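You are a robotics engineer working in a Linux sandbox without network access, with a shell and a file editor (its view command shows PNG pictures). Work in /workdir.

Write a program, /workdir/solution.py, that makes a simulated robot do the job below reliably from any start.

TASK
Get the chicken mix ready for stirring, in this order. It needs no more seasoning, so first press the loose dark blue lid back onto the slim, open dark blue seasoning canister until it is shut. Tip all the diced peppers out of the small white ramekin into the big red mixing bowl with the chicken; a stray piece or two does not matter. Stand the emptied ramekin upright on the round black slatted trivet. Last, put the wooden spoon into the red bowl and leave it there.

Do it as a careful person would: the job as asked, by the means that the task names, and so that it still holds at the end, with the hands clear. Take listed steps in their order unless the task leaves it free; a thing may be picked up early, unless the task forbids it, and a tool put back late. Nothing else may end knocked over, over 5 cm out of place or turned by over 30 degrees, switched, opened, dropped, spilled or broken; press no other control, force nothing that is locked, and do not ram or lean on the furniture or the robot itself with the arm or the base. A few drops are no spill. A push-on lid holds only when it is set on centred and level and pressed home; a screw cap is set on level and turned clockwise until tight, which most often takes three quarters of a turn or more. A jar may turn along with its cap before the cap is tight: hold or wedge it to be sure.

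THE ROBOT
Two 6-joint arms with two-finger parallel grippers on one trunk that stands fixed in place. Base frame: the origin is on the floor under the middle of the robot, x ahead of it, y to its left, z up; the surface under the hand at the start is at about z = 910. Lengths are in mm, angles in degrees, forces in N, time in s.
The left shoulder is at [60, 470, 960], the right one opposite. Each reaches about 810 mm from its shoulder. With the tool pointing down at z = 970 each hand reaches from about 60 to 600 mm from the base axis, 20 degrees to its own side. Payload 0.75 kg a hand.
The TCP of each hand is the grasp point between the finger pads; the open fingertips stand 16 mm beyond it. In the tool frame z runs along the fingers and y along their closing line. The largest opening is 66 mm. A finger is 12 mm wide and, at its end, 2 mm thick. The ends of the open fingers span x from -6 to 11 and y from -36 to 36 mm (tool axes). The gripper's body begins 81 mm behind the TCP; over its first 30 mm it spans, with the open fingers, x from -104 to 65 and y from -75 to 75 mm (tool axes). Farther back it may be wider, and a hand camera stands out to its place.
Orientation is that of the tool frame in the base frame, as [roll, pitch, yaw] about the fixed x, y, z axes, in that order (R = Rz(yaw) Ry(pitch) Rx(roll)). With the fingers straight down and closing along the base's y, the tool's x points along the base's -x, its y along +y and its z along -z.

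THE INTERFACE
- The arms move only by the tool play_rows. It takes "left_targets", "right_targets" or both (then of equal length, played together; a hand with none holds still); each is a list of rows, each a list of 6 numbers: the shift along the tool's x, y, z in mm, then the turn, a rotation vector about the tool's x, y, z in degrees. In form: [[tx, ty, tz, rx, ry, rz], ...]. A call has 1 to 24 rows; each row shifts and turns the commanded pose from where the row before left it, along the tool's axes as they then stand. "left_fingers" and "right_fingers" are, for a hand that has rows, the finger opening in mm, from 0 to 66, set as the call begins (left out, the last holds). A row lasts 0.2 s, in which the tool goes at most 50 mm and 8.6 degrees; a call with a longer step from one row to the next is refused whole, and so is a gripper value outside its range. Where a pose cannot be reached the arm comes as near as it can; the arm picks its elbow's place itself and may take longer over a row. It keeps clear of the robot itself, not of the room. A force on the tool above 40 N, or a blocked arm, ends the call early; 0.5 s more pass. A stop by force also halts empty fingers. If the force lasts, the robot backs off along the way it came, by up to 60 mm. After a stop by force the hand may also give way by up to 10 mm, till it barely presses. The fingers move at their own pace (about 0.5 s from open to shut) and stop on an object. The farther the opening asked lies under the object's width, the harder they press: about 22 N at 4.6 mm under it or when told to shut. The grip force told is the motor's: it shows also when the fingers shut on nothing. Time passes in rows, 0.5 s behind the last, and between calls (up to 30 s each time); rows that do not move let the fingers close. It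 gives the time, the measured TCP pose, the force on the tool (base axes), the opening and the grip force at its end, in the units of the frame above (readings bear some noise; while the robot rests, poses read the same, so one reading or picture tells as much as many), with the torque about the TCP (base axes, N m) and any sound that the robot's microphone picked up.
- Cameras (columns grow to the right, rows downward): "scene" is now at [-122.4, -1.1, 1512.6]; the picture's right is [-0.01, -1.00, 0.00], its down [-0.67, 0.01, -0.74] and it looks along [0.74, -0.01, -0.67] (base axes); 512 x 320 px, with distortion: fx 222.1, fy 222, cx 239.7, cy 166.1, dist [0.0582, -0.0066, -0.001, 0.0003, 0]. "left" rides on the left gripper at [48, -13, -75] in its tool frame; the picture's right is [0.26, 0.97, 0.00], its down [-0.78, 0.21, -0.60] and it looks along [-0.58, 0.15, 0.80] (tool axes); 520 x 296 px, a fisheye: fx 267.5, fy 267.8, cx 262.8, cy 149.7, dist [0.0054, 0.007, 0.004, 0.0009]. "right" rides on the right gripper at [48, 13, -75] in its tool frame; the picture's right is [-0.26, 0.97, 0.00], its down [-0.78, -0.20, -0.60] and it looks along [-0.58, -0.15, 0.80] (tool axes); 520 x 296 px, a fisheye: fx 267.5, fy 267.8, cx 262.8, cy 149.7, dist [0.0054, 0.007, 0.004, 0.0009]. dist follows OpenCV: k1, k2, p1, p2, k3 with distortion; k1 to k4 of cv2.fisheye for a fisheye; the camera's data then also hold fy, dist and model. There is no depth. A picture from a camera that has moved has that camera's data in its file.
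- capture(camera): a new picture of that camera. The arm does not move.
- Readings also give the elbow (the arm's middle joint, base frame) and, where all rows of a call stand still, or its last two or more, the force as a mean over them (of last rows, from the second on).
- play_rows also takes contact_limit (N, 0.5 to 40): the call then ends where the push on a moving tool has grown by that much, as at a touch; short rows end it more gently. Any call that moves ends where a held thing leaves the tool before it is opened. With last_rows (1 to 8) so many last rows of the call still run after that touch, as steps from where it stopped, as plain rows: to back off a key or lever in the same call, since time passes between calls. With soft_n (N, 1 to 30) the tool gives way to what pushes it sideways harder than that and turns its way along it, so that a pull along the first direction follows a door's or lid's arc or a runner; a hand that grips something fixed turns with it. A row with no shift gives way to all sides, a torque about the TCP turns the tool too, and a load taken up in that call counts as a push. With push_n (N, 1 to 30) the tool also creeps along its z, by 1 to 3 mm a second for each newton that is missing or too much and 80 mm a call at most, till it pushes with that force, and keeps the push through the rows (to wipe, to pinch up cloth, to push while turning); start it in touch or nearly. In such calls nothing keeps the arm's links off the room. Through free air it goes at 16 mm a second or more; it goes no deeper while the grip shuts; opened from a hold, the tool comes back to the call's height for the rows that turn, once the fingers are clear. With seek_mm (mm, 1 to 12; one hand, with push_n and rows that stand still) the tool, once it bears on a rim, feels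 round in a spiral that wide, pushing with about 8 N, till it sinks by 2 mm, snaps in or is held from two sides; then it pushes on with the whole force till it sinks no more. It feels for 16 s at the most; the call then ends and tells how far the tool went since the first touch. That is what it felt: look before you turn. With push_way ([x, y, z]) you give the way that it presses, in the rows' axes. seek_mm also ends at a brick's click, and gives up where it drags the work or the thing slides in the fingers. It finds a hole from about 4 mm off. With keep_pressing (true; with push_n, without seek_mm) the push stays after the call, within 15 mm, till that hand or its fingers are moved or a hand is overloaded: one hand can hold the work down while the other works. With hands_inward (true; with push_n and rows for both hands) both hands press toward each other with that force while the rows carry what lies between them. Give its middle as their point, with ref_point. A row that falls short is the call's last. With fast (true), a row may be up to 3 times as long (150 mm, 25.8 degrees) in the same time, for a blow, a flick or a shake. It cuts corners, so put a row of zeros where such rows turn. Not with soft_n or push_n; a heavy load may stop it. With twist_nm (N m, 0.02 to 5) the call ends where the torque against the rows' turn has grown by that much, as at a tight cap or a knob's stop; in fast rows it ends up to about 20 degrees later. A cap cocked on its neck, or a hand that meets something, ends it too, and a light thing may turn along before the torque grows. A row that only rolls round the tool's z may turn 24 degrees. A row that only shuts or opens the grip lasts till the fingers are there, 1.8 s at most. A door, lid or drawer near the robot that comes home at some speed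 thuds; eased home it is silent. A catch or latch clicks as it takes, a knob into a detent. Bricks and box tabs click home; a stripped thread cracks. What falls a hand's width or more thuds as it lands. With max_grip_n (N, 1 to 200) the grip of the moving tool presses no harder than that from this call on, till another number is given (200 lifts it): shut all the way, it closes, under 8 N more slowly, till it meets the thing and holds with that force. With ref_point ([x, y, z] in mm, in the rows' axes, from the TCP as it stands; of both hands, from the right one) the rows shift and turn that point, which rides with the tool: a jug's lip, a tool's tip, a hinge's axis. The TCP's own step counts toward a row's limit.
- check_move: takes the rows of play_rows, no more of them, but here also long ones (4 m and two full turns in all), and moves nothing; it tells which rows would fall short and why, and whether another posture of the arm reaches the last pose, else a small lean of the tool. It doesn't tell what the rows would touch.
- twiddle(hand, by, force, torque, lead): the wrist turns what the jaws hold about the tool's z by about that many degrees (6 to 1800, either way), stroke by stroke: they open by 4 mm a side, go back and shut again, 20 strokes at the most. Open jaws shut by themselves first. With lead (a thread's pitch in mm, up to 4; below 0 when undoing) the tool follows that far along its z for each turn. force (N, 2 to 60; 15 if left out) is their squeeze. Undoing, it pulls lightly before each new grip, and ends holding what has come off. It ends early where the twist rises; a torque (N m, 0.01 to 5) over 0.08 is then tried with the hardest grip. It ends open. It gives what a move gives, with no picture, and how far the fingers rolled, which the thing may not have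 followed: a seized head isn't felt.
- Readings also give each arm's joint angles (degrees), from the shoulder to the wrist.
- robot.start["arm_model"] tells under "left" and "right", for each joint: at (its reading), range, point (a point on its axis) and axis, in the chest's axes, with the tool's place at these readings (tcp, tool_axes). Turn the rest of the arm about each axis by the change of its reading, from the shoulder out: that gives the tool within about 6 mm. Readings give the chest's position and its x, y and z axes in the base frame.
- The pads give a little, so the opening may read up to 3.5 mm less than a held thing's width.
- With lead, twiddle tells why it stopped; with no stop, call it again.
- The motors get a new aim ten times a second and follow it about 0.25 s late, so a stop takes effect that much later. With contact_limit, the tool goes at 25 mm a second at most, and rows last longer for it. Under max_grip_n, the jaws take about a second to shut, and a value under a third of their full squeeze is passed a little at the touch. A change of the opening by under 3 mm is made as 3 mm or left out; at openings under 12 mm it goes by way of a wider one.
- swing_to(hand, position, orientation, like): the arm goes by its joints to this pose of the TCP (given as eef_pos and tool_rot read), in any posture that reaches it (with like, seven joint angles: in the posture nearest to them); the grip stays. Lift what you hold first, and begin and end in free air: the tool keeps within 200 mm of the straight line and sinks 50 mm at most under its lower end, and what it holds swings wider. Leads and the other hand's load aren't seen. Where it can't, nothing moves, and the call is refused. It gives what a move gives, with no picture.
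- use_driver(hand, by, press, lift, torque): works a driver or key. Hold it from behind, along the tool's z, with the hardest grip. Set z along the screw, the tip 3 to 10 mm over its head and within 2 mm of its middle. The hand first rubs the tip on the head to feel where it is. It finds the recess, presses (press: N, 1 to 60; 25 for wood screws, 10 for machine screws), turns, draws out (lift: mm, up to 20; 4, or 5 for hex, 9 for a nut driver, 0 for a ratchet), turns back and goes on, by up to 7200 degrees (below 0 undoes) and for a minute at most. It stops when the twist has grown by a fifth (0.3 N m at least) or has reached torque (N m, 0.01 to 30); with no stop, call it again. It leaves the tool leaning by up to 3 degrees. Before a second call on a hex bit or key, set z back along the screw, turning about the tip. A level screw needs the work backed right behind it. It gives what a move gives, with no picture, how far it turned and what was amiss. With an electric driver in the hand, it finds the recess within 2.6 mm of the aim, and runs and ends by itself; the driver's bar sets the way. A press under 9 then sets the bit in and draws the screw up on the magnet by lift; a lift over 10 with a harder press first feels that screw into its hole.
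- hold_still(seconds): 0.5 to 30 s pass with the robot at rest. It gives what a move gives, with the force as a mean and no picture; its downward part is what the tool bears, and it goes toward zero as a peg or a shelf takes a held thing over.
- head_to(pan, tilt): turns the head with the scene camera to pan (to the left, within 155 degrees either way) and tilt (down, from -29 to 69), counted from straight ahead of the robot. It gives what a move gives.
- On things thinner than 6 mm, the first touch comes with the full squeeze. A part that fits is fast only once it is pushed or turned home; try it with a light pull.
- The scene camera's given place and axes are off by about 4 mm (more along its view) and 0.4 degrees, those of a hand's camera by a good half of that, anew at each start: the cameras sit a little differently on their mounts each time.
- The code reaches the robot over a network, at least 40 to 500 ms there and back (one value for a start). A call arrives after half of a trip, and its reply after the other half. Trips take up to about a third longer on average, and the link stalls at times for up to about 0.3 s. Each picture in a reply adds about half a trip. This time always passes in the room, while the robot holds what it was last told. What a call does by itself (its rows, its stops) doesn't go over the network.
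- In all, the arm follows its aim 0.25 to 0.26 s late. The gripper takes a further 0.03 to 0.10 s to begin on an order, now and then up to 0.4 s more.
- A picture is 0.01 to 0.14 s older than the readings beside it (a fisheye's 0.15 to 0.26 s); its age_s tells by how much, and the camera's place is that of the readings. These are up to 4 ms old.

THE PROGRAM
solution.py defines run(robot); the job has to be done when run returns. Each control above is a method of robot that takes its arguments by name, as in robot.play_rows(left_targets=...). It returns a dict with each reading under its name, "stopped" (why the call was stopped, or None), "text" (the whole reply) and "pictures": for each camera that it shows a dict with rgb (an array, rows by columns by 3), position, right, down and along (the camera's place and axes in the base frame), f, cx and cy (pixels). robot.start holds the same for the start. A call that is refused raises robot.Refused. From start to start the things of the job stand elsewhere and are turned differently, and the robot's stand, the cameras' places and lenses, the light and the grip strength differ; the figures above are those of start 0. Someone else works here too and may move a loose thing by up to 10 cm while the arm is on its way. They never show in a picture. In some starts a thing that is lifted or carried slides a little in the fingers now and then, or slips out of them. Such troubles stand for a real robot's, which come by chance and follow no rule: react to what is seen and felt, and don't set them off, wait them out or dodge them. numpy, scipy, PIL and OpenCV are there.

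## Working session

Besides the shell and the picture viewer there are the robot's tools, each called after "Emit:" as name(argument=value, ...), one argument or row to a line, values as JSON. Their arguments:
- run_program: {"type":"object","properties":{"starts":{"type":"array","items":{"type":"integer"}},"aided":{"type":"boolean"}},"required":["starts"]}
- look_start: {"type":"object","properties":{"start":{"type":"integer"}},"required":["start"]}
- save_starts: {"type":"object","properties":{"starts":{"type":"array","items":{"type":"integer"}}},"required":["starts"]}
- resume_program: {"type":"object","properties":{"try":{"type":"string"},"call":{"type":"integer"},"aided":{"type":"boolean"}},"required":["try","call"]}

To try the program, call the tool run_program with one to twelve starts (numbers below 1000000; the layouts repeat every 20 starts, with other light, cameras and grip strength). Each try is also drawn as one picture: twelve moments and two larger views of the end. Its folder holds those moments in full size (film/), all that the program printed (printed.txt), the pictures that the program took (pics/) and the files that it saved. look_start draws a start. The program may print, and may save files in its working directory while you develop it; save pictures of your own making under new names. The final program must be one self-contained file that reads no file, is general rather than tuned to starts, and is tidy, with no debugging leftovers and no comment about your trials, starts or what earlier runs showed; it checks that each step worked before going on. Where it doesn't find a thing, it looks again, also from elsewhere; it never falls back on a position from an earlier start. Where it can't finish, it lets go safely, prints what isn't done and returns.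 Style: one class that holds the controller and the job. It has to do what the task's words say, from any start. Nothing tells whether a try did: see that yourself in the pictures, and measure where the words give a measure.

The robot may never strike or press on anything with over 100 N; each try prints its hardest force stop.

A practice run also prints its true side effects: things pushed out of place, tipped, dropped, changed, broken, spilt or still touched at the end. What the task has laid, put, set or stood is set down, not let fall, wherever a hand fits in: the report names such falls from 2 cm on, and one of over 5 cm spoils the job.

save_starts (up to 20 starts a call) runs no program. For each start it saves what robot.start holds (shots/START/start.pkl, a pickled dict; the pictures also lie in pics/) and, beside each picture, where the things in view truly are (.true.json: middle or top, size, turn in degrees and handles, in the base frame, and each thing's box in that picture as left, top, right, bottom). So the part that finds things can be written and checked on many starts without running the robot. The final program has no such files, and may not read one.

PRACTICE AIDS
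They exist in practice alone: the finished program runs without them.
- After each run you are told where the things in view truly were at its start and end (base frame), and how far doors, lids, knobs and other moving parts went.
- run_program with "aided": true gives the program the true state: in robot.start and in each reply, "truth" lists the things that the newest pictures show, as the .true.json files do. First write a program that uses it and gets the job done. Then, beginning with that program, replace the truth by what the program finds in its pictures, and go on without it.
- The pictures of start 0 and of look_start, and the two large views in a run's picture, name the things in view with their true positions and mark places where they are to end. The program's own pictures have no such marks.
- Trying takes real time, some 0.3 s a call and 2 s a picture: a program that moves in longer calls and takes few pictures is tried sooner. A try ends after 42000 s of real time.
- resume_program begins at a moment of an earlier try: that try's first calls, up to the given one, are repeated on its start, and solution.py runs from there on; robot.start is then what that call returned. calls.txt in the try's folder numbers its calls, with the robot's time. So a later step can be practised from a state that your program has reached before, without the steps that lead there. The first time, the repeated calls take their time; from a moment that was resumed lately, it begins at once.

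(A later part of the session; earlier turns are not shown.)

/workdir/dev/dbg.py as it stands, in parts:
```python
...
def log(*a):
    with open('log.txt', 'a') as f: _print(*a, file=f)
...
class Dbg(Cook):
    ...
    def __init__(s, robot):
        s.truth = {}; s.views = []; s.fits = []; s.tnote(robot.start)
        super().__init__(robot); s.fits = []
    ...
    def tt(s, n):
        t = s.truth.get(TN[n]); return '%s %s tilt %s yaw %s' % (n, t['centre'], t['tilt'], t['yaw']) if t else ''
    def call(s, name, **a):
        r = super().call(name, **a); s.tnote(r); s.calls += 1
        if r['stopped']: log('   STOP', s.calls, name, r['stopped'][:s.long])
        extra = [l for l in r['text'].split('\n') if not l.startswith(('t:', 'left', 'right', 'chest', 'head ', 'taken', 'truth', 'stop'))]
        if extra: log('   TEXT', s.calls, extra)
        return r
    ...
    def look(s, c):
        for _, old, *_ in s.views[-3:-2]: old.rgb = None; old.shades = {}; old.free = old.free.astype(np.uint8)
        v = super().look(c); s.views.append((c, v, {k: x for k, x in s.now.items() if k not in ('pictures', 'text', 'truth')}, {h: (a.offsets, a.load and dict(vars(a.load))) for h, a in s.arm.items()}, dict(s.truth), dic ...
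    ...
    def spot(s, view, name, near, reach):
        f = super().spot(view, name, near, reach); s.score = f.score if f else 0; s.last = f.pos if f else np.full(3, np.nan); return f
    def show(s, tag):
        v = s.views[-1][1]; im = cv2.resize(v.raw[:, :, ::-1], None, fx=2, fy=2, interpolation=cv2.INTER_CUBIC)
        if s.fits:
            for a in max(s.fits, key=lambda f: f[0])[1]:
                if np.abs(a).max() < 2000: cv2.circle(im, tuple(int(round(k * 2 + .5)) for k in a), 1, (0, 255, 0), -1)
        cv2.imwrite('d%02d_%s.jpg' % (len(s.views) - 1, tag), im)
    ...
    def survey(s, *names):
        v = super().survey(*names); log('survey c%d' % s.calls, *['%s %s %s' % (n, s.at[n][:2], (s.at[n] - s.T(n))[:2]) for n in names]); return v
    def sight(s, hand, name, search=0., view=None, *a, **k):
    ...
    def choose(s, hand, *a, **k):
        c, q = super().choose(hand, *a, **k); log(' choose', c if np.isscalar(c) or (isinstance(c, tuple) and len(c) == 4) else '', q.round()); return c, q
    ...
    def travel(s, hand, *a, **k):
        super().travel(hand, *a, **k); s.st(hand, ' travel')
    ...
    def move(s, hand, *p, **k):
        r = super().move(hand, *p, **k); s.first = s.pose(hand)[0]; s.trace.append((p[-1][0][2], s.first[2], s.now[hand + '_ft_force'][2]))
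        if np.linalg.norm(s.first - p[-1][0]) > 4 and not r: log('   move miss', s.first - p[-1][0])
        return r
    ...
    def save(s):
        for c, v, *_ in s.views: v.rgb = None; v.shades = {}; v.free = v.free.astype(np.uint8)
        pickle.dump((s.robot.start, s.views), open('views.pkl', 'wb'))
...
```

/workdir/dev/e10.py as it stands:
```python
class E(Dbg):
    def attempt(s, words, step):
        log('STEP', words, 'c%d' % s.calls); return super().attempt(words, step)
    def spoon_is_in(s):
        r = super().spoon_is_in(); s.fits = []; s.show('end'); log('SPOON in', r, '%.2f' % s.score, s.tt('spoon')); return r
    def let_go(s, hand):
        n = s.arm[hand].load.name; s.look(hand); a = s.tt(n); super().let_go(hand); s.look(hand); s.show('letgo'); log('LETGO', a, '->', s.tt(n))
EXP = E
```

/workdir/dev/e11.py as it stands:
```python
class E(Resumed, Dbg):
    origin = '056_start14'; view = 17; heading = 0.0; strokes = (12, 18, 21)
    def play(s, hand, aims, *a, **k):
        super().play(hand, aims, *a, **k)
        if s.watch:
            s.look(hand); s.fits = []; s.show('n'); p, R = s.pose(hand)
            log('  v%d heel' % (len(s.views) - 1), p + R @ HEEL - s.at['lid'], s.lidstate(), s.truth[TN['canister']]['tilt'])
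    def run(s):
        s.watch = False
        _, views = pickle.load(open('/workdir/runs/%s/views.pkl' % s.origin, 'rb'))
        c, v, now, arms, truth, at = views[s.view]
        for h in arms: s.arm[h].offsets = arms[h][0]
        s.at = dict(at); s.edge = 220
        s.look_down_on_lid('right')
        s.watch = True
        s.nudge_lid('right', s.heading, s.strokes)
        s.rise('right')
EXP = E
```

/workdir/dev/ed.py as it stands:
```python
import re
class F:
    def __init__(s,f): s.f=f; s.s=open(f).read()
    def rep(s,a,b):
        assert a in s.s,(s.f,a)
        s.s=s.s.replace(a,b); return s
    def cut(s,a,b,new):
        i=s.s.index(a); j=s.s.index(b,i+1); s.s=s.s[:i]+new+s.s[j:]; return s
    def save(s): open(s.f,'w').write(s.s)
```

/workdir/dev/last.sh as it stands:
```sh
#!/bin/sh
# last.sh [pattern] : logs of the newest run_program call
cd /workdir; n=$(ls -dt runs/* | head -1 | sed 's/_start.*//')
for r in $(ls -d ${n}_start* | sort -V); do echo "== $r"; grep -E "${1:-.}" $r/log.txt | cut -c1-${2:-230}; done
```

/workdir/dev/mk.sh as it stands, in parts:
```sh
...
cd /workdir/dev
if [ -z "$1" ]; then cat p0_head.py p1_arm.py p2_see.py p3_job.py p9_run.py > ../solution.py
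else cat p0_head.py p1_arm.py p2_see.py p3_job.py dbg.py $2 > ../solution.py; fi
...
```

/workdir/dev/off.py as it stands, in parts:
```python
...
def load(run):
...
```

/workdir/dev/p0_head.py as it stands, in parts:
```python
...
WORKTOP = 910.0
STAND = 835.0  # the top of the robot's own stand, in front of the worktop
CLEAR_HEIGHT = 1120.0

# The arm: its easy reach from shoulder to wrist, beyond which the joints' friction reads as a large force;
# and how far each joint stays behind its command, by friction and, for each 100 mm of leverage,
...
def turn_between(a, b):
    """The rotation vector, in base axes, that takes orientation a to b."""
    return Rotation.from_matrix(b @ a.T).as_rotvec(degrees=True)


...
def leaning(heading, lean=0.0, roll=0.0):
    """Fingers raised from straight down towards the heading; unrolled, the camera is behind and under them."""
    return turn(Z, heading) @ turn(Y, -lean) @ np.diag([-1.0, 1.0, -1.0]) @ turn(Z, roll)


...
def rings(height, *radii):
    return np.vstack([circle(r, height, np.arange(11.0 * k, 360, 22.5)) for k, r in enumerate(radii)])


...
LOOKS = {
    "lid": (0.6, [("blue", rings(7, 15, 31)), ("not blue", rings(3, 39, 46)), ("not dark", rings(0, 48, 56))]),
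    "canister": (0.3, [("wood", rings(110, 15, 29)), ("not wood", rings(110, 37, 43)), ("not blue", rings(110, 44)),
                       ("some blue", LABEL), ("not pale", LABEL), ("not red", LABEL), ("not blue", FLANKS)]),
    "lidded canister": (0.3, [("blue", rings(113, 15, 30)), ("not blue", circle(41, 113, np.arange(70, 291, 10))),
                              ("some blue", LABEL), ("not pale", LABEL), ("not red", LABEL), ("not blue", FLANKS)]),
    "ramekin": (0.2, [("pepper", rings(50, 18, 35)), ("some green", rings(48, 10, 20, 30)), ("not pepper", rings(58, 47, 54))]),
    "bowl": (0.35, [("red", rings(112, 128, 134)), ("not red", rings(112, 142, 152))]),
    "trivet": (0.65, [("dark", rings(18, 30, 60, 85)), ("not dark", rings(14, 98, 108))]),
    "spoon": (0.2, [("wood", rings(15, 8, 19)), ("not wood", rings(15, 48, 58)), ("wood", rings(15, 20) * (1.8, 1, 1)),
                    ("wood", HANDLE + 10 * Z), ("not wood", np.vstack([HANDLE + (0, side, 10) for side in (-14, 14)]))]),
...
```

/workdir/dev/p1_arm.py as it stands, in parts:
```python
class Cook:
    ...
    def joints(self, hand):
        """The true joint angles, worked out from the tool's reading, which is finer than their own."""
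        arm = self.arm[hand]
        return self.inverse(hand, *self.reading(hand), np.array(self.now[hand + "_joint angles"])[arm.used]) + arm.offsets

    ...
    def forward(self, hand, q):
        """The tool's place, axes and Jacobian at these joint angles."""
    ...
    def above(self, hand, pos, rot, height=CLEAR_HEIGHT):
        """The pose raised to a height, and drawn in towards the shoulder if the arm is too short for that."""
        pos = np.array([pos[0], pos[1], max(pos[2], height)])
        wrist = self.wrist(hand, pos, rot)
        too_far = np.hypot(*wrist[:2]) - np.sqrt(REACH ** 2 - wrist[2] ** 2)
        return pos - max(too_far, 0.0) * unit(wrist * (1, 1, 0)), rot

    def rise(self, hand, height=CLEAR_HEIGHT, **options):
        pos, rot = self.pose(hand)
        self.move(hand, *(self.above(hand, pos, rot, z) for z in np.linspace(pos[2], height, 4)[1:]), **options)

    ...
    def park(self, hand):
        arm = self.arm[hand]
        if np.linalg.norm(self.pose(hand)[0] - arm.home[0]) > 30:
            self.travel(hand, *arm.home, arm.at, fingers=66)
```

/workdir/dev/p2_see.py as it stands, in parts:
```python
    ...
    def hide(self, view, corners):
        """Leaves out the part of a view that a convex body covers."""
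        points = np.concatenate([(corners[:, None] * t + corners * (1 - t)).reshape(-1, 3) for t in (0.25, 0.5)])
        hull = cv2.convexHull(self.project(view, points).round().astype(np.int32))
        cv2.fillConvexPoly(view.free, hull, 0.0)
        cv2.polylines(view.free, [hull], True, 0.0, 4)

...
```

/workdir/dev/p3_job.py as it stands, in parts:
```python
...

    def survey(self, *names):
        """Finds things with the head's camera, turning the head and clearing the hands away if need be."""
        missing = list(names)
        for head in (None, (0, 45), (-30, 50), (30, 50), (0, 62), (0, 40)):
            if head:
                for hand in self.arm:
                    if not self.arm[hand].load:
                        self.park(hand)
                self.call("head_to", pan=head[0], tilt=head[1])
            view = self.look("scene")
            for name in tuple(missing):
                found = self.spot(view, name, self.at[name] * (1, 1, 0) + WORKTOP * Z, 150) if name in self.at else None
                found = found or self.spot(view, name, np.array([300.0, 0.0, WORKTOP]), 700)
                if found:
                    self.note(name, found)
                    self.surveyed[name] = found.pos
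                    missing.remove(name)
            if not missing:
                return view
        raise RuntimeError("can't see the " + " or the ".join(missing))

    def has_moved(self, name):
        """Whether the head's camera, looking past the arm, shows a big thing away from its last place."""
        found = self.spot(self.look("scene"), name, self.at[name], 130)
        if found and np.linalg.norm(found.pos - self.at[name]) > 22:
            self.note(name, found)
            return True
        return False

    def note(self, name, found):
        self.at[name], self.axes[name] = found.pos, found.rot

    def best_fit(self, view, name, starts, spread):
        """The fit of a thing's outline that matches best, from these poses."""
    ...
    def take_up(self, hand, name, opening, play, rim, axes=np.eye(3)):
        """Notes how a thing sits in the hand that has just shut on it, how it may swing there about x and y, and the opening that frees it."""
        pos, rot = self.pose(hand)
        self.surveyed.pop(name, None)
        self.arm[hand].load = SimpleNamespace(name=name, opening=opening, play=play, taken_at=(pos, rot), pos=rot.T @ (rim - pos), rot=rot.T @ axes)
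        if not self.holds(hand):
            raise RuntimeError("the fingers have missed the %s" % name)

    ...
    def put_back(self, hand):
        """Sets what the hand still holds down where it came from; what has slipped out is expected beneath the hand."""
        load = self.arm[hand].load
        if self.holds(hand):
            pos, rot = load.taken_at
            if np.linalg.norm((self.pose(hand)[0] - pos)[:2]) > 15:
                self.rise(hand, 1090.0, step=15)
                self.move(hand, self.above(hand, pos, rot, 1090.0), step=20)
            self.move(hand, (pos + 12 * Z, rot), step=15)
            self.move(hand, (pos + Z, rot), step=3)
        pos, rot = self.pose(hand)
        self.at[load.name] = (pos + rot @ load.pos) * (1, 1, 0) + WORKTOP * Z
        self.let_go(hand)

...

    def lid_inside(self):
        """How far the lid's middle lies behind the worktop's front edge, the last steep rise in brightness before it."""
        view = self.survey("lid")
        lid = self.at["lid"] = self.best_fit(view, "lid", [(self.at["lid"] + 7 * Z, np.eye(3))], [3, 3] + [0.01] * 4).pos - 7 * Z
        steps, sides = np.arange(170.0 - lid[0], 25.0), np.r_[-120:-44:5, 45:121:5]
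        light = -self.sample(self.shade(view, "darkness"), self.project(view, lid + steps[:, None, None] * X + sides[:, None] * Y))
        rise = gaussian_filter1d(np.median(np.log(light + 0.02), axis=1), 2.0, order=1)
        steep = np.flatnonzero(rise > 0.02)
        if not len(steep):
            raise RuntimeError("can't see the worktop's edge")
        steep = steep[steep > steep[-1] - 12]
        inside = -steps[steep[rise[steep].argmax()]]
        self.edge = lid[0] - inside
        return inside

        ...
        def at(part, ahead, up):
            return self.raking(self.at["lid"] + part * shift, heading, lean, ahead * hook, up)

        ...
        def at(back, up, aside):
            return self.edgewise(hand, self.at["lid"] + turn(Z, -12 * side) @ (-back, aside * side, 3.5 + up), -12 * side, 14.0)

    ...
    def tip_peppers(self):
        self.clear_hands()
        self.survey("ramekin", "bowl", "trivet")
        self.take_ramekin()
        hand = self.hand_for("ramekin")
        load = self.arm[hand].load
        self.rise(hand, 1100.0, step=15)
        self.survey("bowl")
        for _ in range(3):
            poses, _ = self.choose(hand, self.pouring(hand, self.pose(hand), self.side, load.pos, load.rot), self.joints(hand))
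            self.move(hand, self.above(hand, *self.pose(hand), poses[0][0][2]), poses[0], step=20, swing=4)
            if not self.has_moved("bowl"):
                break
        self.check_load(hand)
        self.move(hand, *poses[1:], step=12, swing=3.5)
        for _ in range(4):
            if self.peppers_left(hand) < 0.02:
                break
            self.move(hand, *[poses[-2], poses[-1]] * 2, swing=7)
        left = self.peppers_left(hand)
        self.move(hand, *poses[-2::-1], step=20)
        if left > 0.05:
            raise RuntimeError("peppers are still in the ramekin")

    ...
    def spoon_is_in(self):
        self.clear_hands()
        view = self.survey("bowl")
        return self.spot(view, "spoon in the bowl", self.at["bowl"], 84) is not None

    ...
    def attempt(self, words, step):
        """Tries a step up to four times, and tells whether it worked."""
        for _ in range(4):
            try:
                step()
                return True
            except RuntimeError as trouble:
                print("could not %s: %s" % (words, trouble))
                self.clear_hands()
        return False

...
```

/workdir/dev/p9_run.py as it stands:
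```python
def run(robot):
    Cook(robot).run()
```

```bash
cd /workdir/dev; python3 - <<'EOF'
from ed import *
F('p0_head.py').rep('"lid": (0.6,','"lid": (0.5,').rep('"canister": (0.3,','"canister": (0.45,').rep('"ramekin": (0.2,','"ramekin": (0.33,').rep('"spoon": (0.2,','"spoon": (0.28,').rep(
'''CLEAR_HEIGHT = 1120.0
''','''CLEAR_HEIGHT = 1120.0
MIDDLE = np.array([300.0, 0.0, WORKTOP])  # of the part of the worktop that is searched
''').save()
f=F('p3_job.py')
f.cut('''    def survey(self, *names):''','''    def has_moved(''','''    def views(self):
        """Pictures of the worktop for as long as they are wanted: from the head, then with it turned, then from the free hands."""
        yield self.look("scene")
        free = [hand for hand, arm in self.arm.items() if not arm.load]
        for hand in free:
            self.park(hand)
        for pan, tilt in ((0, 50), (-30, 45), (30, 45)):
            self.call("head_to", pan=pan, tilt=tilt)
            view = self.look("scene")
            self.call("head_to", pan=0, tilt=42)
            yield view
        for hand, ahead in product(free, (400.0, 520.0, 280.0)):
            pose = np.array([ahead, 0.5 * self.arm[hand].shoulder[1], CLEAR_HEIGHT]), leaning(0.0, 36.0, 180.0)
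            self.travel(hand, *pose, self.choose(hand, [(0, None, [pose])])[1], fingers=66)
            view = self.look(hand)
            self.park(hand)
            yield view

    def survey(self, *names):
        """Finds things on the worktop, about their last places first."""
        missing = list(names)
        for view in self.views():
            for name in tuple(missing):
                found = name in self.at and self.spot(view, name, self.at[name] * (1, 1, 0) + WORKTOP * Z, 150)
                found = found or self.spot(view, name, MIDDLE, 700)
                if found and found.score > LOOKS[name][0]:
                    self.note(name, found)
                    self.surveyed[name] = found.pos
                    missing.remove(name)
            if not missing:
                return
        raise RuntimeError("can't see the " + " or the ".join(missing))

''')
f.cut('''    def lid_inside(self):''','''        steps, sides = np.arange''','''    def lid_inside(self):
        """Finds the loose lid, and tells how far its middle lies behind the worktop's front edge, the last steep rise in brightness."""
        for view in self.views():
            self.hide(view, self.at["canister"] + np.vstack([rings(0, 33), rings(110, 33)]))
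            seen = self.spot(view, "lid", MIDDLE, 700)
            top = seen and self.best_fit(view, "lid", [(seen.pos + 7 * Z, np.eye(3))], [3, 3] + [0.01] * 4)
            if top and top.match > 0.75:
                break
        else:
            raise RuntimeError("can't see the lid")
        lid = self.at["lid"] = self.surveyed["lid"] = top.pos - 7 * Z
''')
f.rep('''        view = self.survey("bowl")
        return self.spot(view, "spoon in the bowl",''','''        self.survey("bowl")
        return self.spot(self.look("scene"), "spoon in the bowl",''')
f.rep('''play=play, taken_at=(pos, rot), pos=rot.T @ (rim - pos), rot=rot.T @ axes)''','''play=play, taken_at=self.joints(hand),
                                              pos=rot.T @ (rim - pos), rot=rot.T @ axes)''')
f.rep('''            pos, rot = load.taken_at
            if np.linalg.norm((self.pose(hand)[0] - pos)[:2]) > 15:
                self.rise(hand, 1090.0, step=15)
                self.move(hand, self.above(hand, pos, rot, 1090.0), step=20)
''','''            pos, rot, _ = self.forward(hand, load.taken_at)
            if np.linalg.norm((self.pose(hand)[0] - pos)[:2]) > 15:
                self.rise(hand, 1090.0, step=15)
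                here, turned = self.pose(hand)
                if np.linalg.norm(turn_between(turned, rot)) > 120:  # a hand that has rolled over must go back the way it came
                    self.move(hand, (here, self.forward(hand, (self.joints(hand) + load.taken_at) / 2)[1]), (here, rot))
                self.move(hand, self.above(hand, pos, rot, 1090.0), step=20)
''')
f.rep('''        """Tries a step up to four times, and tells whether it worked."""
        for _ in range(4):''','''        """Tries a step up to six times, and tells whether it worked."""
        for _ in range(6):''')
f.save()
F('dbg.py').rep('''        v = super().survey(*names); log(''','''        super().survey(*names); log(''').rep('''for n in names]); return v''','''for n in names])''').rep("s.views = []; s.fits = []; s.tnote","s.pics = []; s.fits = []; s.tnote").save()
import re
for n in ('dbg.py','e10.py','e11.py'):
    s=open(n).read(); open(n,'w').write(s.replace('s.views','s.pics'))
EOF
sed -n '/inside/p' ../runs/056_start20/log.txt | tail -4; grep -nE "^ travel|^survey" ../runs/056_start20/log.txt | sed -n '/c29[0-9]/,/c31/p' | cut -c1-90
cat > e12.py <<'EOF'
class E(Resumed, Dbg):
    origin = '056_start20'
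    def let_go(s, hand):
        n = s.arm[hand].load.name; s.look(hand); a = s.tt(n); super().let_go(hand); s.look(hand); s.show('letgo'); log('LETGO', a, '->', s.tt(n))
    def run(s):
        log(s.attempt('shut', s.shut_canister))
EXP = E
EOF
./mk.sh dbg e12.py
```

```text
 inside 14.8 true 14.0 [ 237.8 -231.   910. ] score 0.73 match 1.00
 inside 68.0 true 65.0 [ 291.  -169.9  910. ] score 0.80 match 1.00
 inside 36.8 true 34.0 [ 259.8 -199.1  910. ] score 0.83 match 1.00
 inside 10.9 true 10.0 [ 233.9 -199.   910. ] score 0.71 match 0.98
164: travel      c297 t=498 pos [ 300.5 -468.6 1157.8] lead [-3.9  6.7  6.2] F [12.3  1.1 
165:survey c299 canister [ 410.9 -284.3] [ 9.9 -2.3] bowl [401.2 -47. ] [1.2 3. ]
166:survey c300 lid [ 288.5 -169.2] [3.5 1.8]
169: travel      c302 t=504 pos [ 260.  -210.7  991.7] lead [-3.2  6.3 -0.1] F [0.5 0.2 7.
172: travel      c310 t=518 pos [ 299.7 -469.3 1156.8] lead [3.5 6.9 5.3] F [-10.4   2.1 -
```

Emit:
resume_program(
  try="056_start20",
  call=99,
  aided=true,
)

```text
start 20: the program ran to its end; ended at 396 s after 173 calls; force stops 0; side effects: none; picture: runs/061_start20/film.png
truly, at the start (base frame, mm): seasoning canister middle [400.0, -280.0, 965.0], turned -90.0 degrees; ramekin middle [360.0, 190.0, 939.0], turned -90.0 degrees; mixing bowl middle [400.0, -50.0, 966.0], turned -90.0 degrees; trivet middle [340.0, 360.0, 919.0], turned -90.0 degrees; wooden spoon middle [537.0, -345.0, 922.0], turned -89.0 degrees; canister lid middle [340.0, -380.0, 914.0], turned -90.0 degrees; spoon rest middle [537.0, -335.0, 917.0], turned -89.0 degrees; top worktop unit drawer middle [458.0, 370.0, 780.0], slid to 0.0 (shut 0.0, open 475.0)
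truly, at the end (base frame, mm): seasoning canister middle [401.0, -283.0, 965.0], turned -87.0 degrees; ramekin middle [360.0, 190.0, 939.0], turned -90.0 degrees; mixing bowl middle [400.0, -50.0, 966.0], turned -90.0 degrees; trivet middle [340.0, 360.0, 919.0], turned -90.0 degrees; wooden spoon middle [537.0, -345.0, 922.0], turned -89.0 degrees; canister lid middle [401.0, -283.0, 1018.0], turned 125.0 degrees; spoon rest middle [537.0, -335.0, 917.0], turned -89.0 degrees; top worktop unit drawer middle [458.0, 370.0, 780.0], slid to 0.0 (shut 0.0, open 475.0)
truly, parts that move: top worktop unit drawer slides from 0 (shut) to 475 (open) mm: 0 at the start, 0 to 0 on the way, 0 at the end; right pan cupboard door turns from 0 (shut) to 108 (open) degrees: 0 at the start, 0 to 0 on the way, 0 at the end; left pan cupboard door turns from 0 (shut) to 108 (open) degrees: 0 at the start, 0 to 0 on the way, 0 at the end
could not shut: the lid is not on the canister
```

```bash
cd /workdir; dev/last.sh 'LID|STOP|PRINT|LETGO|inside|Error|load|sight|upside|TEXT|line' 200
```

```text
== runs/061_start20
 inside 111.5 true 108.0 [ 334.5 -178.   910. ] score 0.75 match 1.00
 sight v2 lid [ 331.6 -180.4  910.1] err [ 3.6 -1.4 -0.4] off [-0.1  0.3  0.  -1.3 -0.  -0.2] score 0.93 match 0.98/1
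 inside 59.5 true 57.0 [ 282.5 -179.5  910. ] score 0.87 match 1.00
 sight v5 lid [ 278.9 -180.8  910.7] err [1.9 0.2 0.2] off [-0.3  0.4  0.  -1.3  0.  -0.5] score 0.98 match 0.98/1
 inside 15.5 true 14.0 [ 238.5 -232.5  910. ] score 0.72 match 1.00
 sight v8 lid [ 234.8 -235.7  909.2] err [ 0.8 -2.7 -1.3] off [-0.3  0.1 -0.  -1.7  0.8 -0.6] score 0.47 match 0.99/1
 upside down True
 sight v9 lid [ 234.7 -235.7  909.6] err [ 0.7 -2.7 -0.9] off [-0.3  0.1 -0.1 -1.7  1.  -0.7] score 0.63 match 0.96/1
 sight v10 lid [ 234.6 -235.7  910. ] err [ 0.6 -2.7 -0.5] off [-0.3  0.1 -0.1 -1.7  1.  -0.7] score 0.00 match 0.92/1
 load v11 lid [-4.1  6.1 40.1] tilt [15.9 -7.8] at [ 277.9 -236.7  969.6] w 5.6 g 23.2 match 0.82/10 | true lid [278.0, -233.0, 974.0] tilt 161 yaw 90.0 canister [401.0, -282.0, 965.0] tilt 0 yaw -87.
 load v12 lid [-5.4  5.4 38.9] tilt [ 3.6 -1.3] at [ 377.3 -277.9 1084.1] w 5.6 g 23.4 match 0.73/10 | true lid [380.0, -275.0, 1080.0] tilt 2 yaw -112.0 canister [401.0, -282.0, 965.0] tilt 0 yaw -87
 sight v12 canister [ 384.2 -288.   913.1] err [-16.8  -6.    3.1] off [-0.5  0.4 -0.3 -1.7  0.9 -0.5] score 0.62 match 0.79/8
 load v13 lid [-5.3  5.7 39.4] tilt [0.5 0.8] at [ 352.7 -282.2 1086.4] w 5.6 g 23.1 match 0.74/10 | true lid [353.0, -280.0, 1083.0] tilt 2 yaw -113.0 canister [401.0, -282.0, 965.0] tilt 0 yaw -87.0
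 sight v13 canister [ 380.4 -286.7  912.5] err [-20.6  -4.7   2.5] off [-0.8  0.6 -0.5 -1.8  0.9 -0.4] score 0.73 match 0.77/8
 load v14 lid [-5.   6.7 41.2] tilt [-0.8  1.7] at [ 369.8 -285.9 1060.9] w 5.6 g 22.7 match 0.75/10 | true lid [368.0, -282.0, 1057.0] tilt 2 yaw -112.0 canister [401.0, -282.0, 965.0] tilt 0 yaw -87
 sight v14 canister [ 379.1 -288.3  910.3] err [-21.9  -6.3   0.3] off [-0.8  0.6 -0.5 -1.8  0.9 -0.4] score 0.00 match 0.57/2
LETGO lid [365.0, -283.0, 1024.0] tilt 1 yaw -112.0 -> lid [327.0, -307.0, 952.0] tilt 137 yaw -141.0
LID down v18 c65 shift None err [  8.3   3.2 106. ] match 0.01 score 0.50 lid-can -70,-52,-51 t180 high 37 can 401,-282
PRINT could not shut: the lid is not on the canister
 inside 114.3 true 111.0 [ 337.3 -334.4  910. ] score 0.96 match 1.00
 sight v22 lid [ 333.7 -337.8  909.9] err [ 2.7 -3.8 -0.6] off [-0.8  0.7 -0.5 -1.9  0.9 -0.4] score 0.78 match 0.97/1
 inside 26.3 true 25.0 [ 249.3 -231.2  910. ] score 0.84 match 1.00
 sight v25 lid [ 250.6 -236.4  909.2] err [ 5.6 -4.4 -1.3] off [-0.7  0.7 -0.5 -2.2  0.7 -0.3] score 0.72 match 0.83/8
 inside 16.9 true 15.0 [ 239.9 -195.8  910. ] score 0.74 match 1.00
 sight v28 lid [ 239.2 -196.6  909.3] err [ 4.2  0.4 -1.2] off [-0.7  0.7 -0.4 -2.2  0.8 -0.4] score 0.45 match 0.98/1
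 upside down True
 sight v29 lid [ 238.9 -197.2  909. ] err [ 3.9 -0.2 -1.5] off [-0.7  0.6 -0.4 -2.2  0.8 -0.5] score 0.64 match 0.98/1
 sight v30 lid [ 238.3 -197.3  908.8] err [ 3.3 -0.3 -1.7] off [-0.7  0.6 -0.4 -2.2  0.8 -0.5] score 0.00 match 0.95/1
 load v31 lid [-4.8  3.4 41.6] tilt [13.2 -5.3] at [ 283.2 -197.7  965.9] w 5.9 g 22.9 match 0.91/7 | true lid [280.0, -196.0, 971.0] tilt 165 yaw -139.0 canister [401.0, -282.0, 965.0] tilt 0 yaw -87
 load v32 lid [-5.4  3.8 41. ] tilt [0.2 1. ] at [ 378.3 -280.  1083.8] w 5.9 g 22.6 match 0.71/10 | true lid [377.0, -278.0, 1080.0] tilt 1 yaw 119.0 canister [401.0, -282.0, 965.0] tilt 0 yaw -87.0
 sight v32 canister [ 388.  -286.4  913.7] err [-13.   -4.4   3.7] off [-0.8  0.7 -0.5 -2.2  0.8 -0.4] score 0.64 match 0.83/8
 load v33 lid [-5.8  3.9 41.5] tilt [0.4 0.3] at [ 357.3 -282.  1087.9] w 5.9 g 23.2 match 0.72/10 | true lid [355.0, -281.0, 1084.0] tilt 1 yaw 119.0 canister [401.0, -282.0, 965.0] tilt 0 yaw -87.0
 sight v33 canister [ 400.8 -286.1  911.4] err [-0.2 -4.1  1.4] off [-0.9  0.8 -0.5 -2.3  0.8 -0.4] score 0.72 match 0.82/8
 load v34 lid [-6.9  4.1 42.8] tilt [ 0.2 -0.1] at [ 391.8 -282.3 1060.1] w 5.9 g 22.9 match 0.76/10 | true lid [387.0, -280.0, 1057.0] tilt 1 yaw 119.0 canister [401.0, -282.0, 965.0] tilt 0 yaw -87.
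 sight v34 canister [ 400.7 -285.2  910.2] err [-0.3 -3.2  0.2] off [-0.9  0.8 -0.5 -2.3  0.8 -0.4] score 0.00 match 0.49/2
LETGO lid [387.0, -282.0, 1026.0] tilt 1 yaw 119.0 -> lid [386.0, -282.0, 1022.0] tilt 11 yaw 119.0
LID down v37 c128 shift [15.2 -1.2] err [  5.6 -10.7  -5.1] match 0.97 score 1.00 lid-can -15,0,57 t11 high 0 can 401,-282
LID nudge v38 err [-15.6  -7.   -3.7] match 0.95
LID down v39 c142 shift [-5.6  1.2] err [  4.9 -11.   -3.2] match 0.91 score 0.76 lid-can 6,-2,57 t8 high 162 can 401,-282
LID nudge v40 err [ 10.4 -12.1  -4.4] match 1.00
LID down v41 c156 shift None err [  5.3 -10.6  -3.4] match 1.00 score 0.87 lid-can 0,0,55 t0 high 180 can 402,-283
LID high None
   TEXT 172 ['heard: snap']
```

```bash
cd /workdir/dev; ls; wc -l p0_head.py p1_arm.py p2_see.py p3_job.py p9_run.py; cat mk.sh; cat p0_head.py
```

```text
cal.pkl
core.py
dbg.py
downs.pkl
e1.py
e10.py
e11.py
e12.py
e2.py
e3.py
e4.py
e5.py
e6.py
e7.py
e8.py
e9.py
ed.py
f.sh
g.sh
geo.py
kin.py
last.sh
m.png
mk.sh
mont.py
off.py
old
p0_head.py
p1_arm.py
p2_see.py
p3_job.py
p9_run.py
plot.py
t16.py
t8.py
t_brass.py
t_cal.py
t_cal2.py
t_can.py
t_cres.py
t_cres2.py
t_edge.py
t_edge2.py
t_false.py
t_held.py
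t_heldlid.py
t_inb.py
t_k.py
t_lag.py
t_lid.py
t_lid2.py
t_plan.py
t_pour.py
t_rel.py
t_s5.py
t_show.py
t_spoon.py
t_spot.py
t_wall.py
  111 p0_head.py
  266 p1_arm.py
  215 p2_see.py
  644 p3_job.py
    2 p9_run.py
 1238 total
#!/bin/sh
# mk.sh [dbg [experiment]] : builds ../solution.py
cd /workdir/dev
if [ -z "$1" ]; then cat p0_head.py p1_arm.py p2_see.py p3_job.py p9_run.py > ../solution.py
else cat p0_head.py p1_arm.py p2_see.py p3_job.py dbg.py $2 > ../solution.py; fi
python3 -m py_compile ../solution.py && rm -rf ../__pycache__
"""Gets the chicken mix ready for stirring: lid on the canister, peppers into the bowl,
ramekin onto the trivet, spoon into the bowl. Lengths are in mm, angles in degrees."""
from itertools import product
from types import SimpleNamespace

import cv2
import numpy as np
from scipy.ndimage import gaussian_filter1d, map_coordinates
from scipy.spatial.transform import Rotation

X, Y, Z = np.eye(3)
WORKTOP = 910.0
STAND = 835.0  # the top of the robot's own stand, in front of the worktop
CLEAR_HEIGHT = 1120.0
MIDDLE = np.array([300.0, 0.0, WORKTOP])  # of the part of the worktop that is searched

# The arm: its easy reach from shoulder to wrist, beyond which the joints' friction reads as a large force;
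# and how far each joint stays behind its command, by friction and, for each 100 mm of leverage,
# by the arm's weight and the friction that this adds.
TOOL_LENGTH = 200.0
REACH = 545.0
FRICTION = np.array([0.18, 0.32, 0.40, 0.17, 0.20, 0.15])
SAG = np.array([0.0, 0.25, 0.13, 0.4, 0.3, 0.0])
LOADED_FRICTION = np.array([0.0, 0.16, 0.0, 0.0, 0.0, 0.0])
OFFSET_SPREAD = np.array([2.0, 1.5, 1.5, 3.5, 2.0, 2.0])  # how far the joints may be from their readings
STIFFNESS = np.array([0.75, 4.6, 4.0, 0.18, 0.65, 0.18])  # N m for each degree

# The hand, in tool axes: the middle of the fingertips, their corners on the camera's side and the other, and its body.
TIP = np.array([2.6, 0.0, 18.2])
HEEL = np.array([7.3, 0.0, 18.2])
TOE = np.array([-2.1, 0.0, 18.2])
BODY = np.array([(x, y, z) for z in (-81, -111) for x, y in
                 [*product((-28, 28), (-75, -38, 38, 75)), *product((-104, -60, 0, 65), (-28, 28))]]
                + [*product((-35, 35), (-35, 35), (-150, -200)), *product((-20, 30), (-55, 55), (-45,))], float)
FINGERS = np.array([*product((5,), (-38, 38), (15, -15))], float)

# Radius and height of the round things.
SIZE = {"lid": (34.7, 7.0), "canister": (32.6, 110.0), "lidded canister": (34.7, 113.5),
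        "ramekin": (49.0, 58.0), "bowl": (137.5, 112.0), "trivet": (90.0, 18.0)}


def turn(axis, degrees=1.0):
    return Rotation.from_rotvec(np.asarray(axis, float) * degrees, degrees=True).as_matrix()


def turn_between(a, b):
    """The rotation vector, in base axes, that takes orientation a to b."""
    return Rotation.from_matrix(b @ a.T).as_rotvec(degrees=True)


def between(poses, step, swing):
    """The poses after the first, with more put in so that none is farther than a step and a swing from the last."""
    for (pos, rot), (to_pos, to_rot) in zip(poses, poses[1:]):
        spin = turn_between(rot, to_rot)
        count = int(max(1, np.ceil(np.linalg.norm(to_pos - pos) / step), np.ceil(np.linalg.norm(spin) / swing)))
        for part in np.arange(1, count + 1) / count:
            yield pos + part * (to_pos - pos), turn(spin, part) @ rot


def unit(v):
    return v / (np.linalg.norm(v, axis=-1, keepdims=True) + 1e-12)


def heading_of(v):
    return np.degrees(np.arctan2(v[1], v[0]))


def flat(heading):
    return turn(Z, heading)[:, 0]


def leaning(heading, lean=0.0, roll=0.0):
    """Fingers raised from straight down towards the heading; unrolled, the camera is behind and under them."""
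    return turn(Z, heading) @ turn(Y, -lean) @ np.diag([-1.0, 1.0, -1.0]) @ turn(Z, roll)


def circle(radius, height, degrees):
    a = np.radians(degrees)
    return np.stack([radius * np.cos(a), radius * np.sin(a), height + 0 * a], 1)


def rings(height, *radii):
    return np.vstack([circle(r, height, np.arange(11.0 * k, 360, 22.5)) for k, r in enumerate(radii)])


def ramp(value, low, high):
    return np.clip((value - low) / (high - low), 0.0, 1.0)


# How each thing looks: colours that are expected, or not, at points about its foot, and the least score
# that counts as found. Round things have x towards the camera; the spoon's handle runs from its head along -x.
HANDLE = np.outer(np.linspace(-55, -250, 16), X)
RAISED = HANDLE[:12] @ turn(Y, 18.0).T + 62 * Z
LABEL = np.array([*product((28,), (-16, 0, 16), range(10, 100, 12))], float)
FLANKS = np.array([*product((0,), (-48, -40, 40, 48), range(15, 90, 12))], float)
LOOKS = {
    "lid": (0.5, [("blue", rings(7, 15, 31)), ("not blue", rings(3, 39, 46)), ("not dark", rings(0, 48, 56))]),
    "canister": (0.45, [("wood", rings(110, 15, 29)), ("not wood", rings(110, 37, 43)), ("not blue", rings(110, 44)),
                       ("some blue", LABEL), ("not pale", LABEL), ("not red", LABEL), ("not blue", FLANKS)]),
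    "lidded canister": (0.3, [("blue", rings(113, 15, 30)), ("not blue", circle(41, 113, np.arange(70, 291, 10))),
                              ("some blue", LABEL), ("not pale", LABEL), ("not red", LABEL), ("not blue", FLANKS)]),
    "ramekin": (0.33, [("pepper", rings(50, 18, 35)), ("some green", rings(48, 10, 20, 30)), ("not pepper", rings(58, 47, 54))]),
    "bowl": (0.35, [("red", rings(112, 128, 134)), ("not red", rings(112, 142, 152))]),
    "trivet": (0.65, [("dark", rings(18, 30, 60, 85)), ("not dark", rings(14, 98, 108))]),
    "spoon": (0.28, [("wood", rings(15, 8, 19)), ("not wood", rings(15, 48, 58)), ("wood", rings(15, 20) * (1.8, 1, 1)),
                    ("wood", HANDLE + 10 * Z), ("not wood", np.vstack([HANDLE + (0, side, 10) for side in (-14, 14)]))]),
    "spoon in the bowl": (0.3, [("wood", rings(62, 8)), ("wood", rings(62, 17)), *(("wood", part) for part in np.split(RAISED, 3)),
                                ("not wood", np.vstack([RAISED + side * Y for side in (-16, 16)]))]),
}
```

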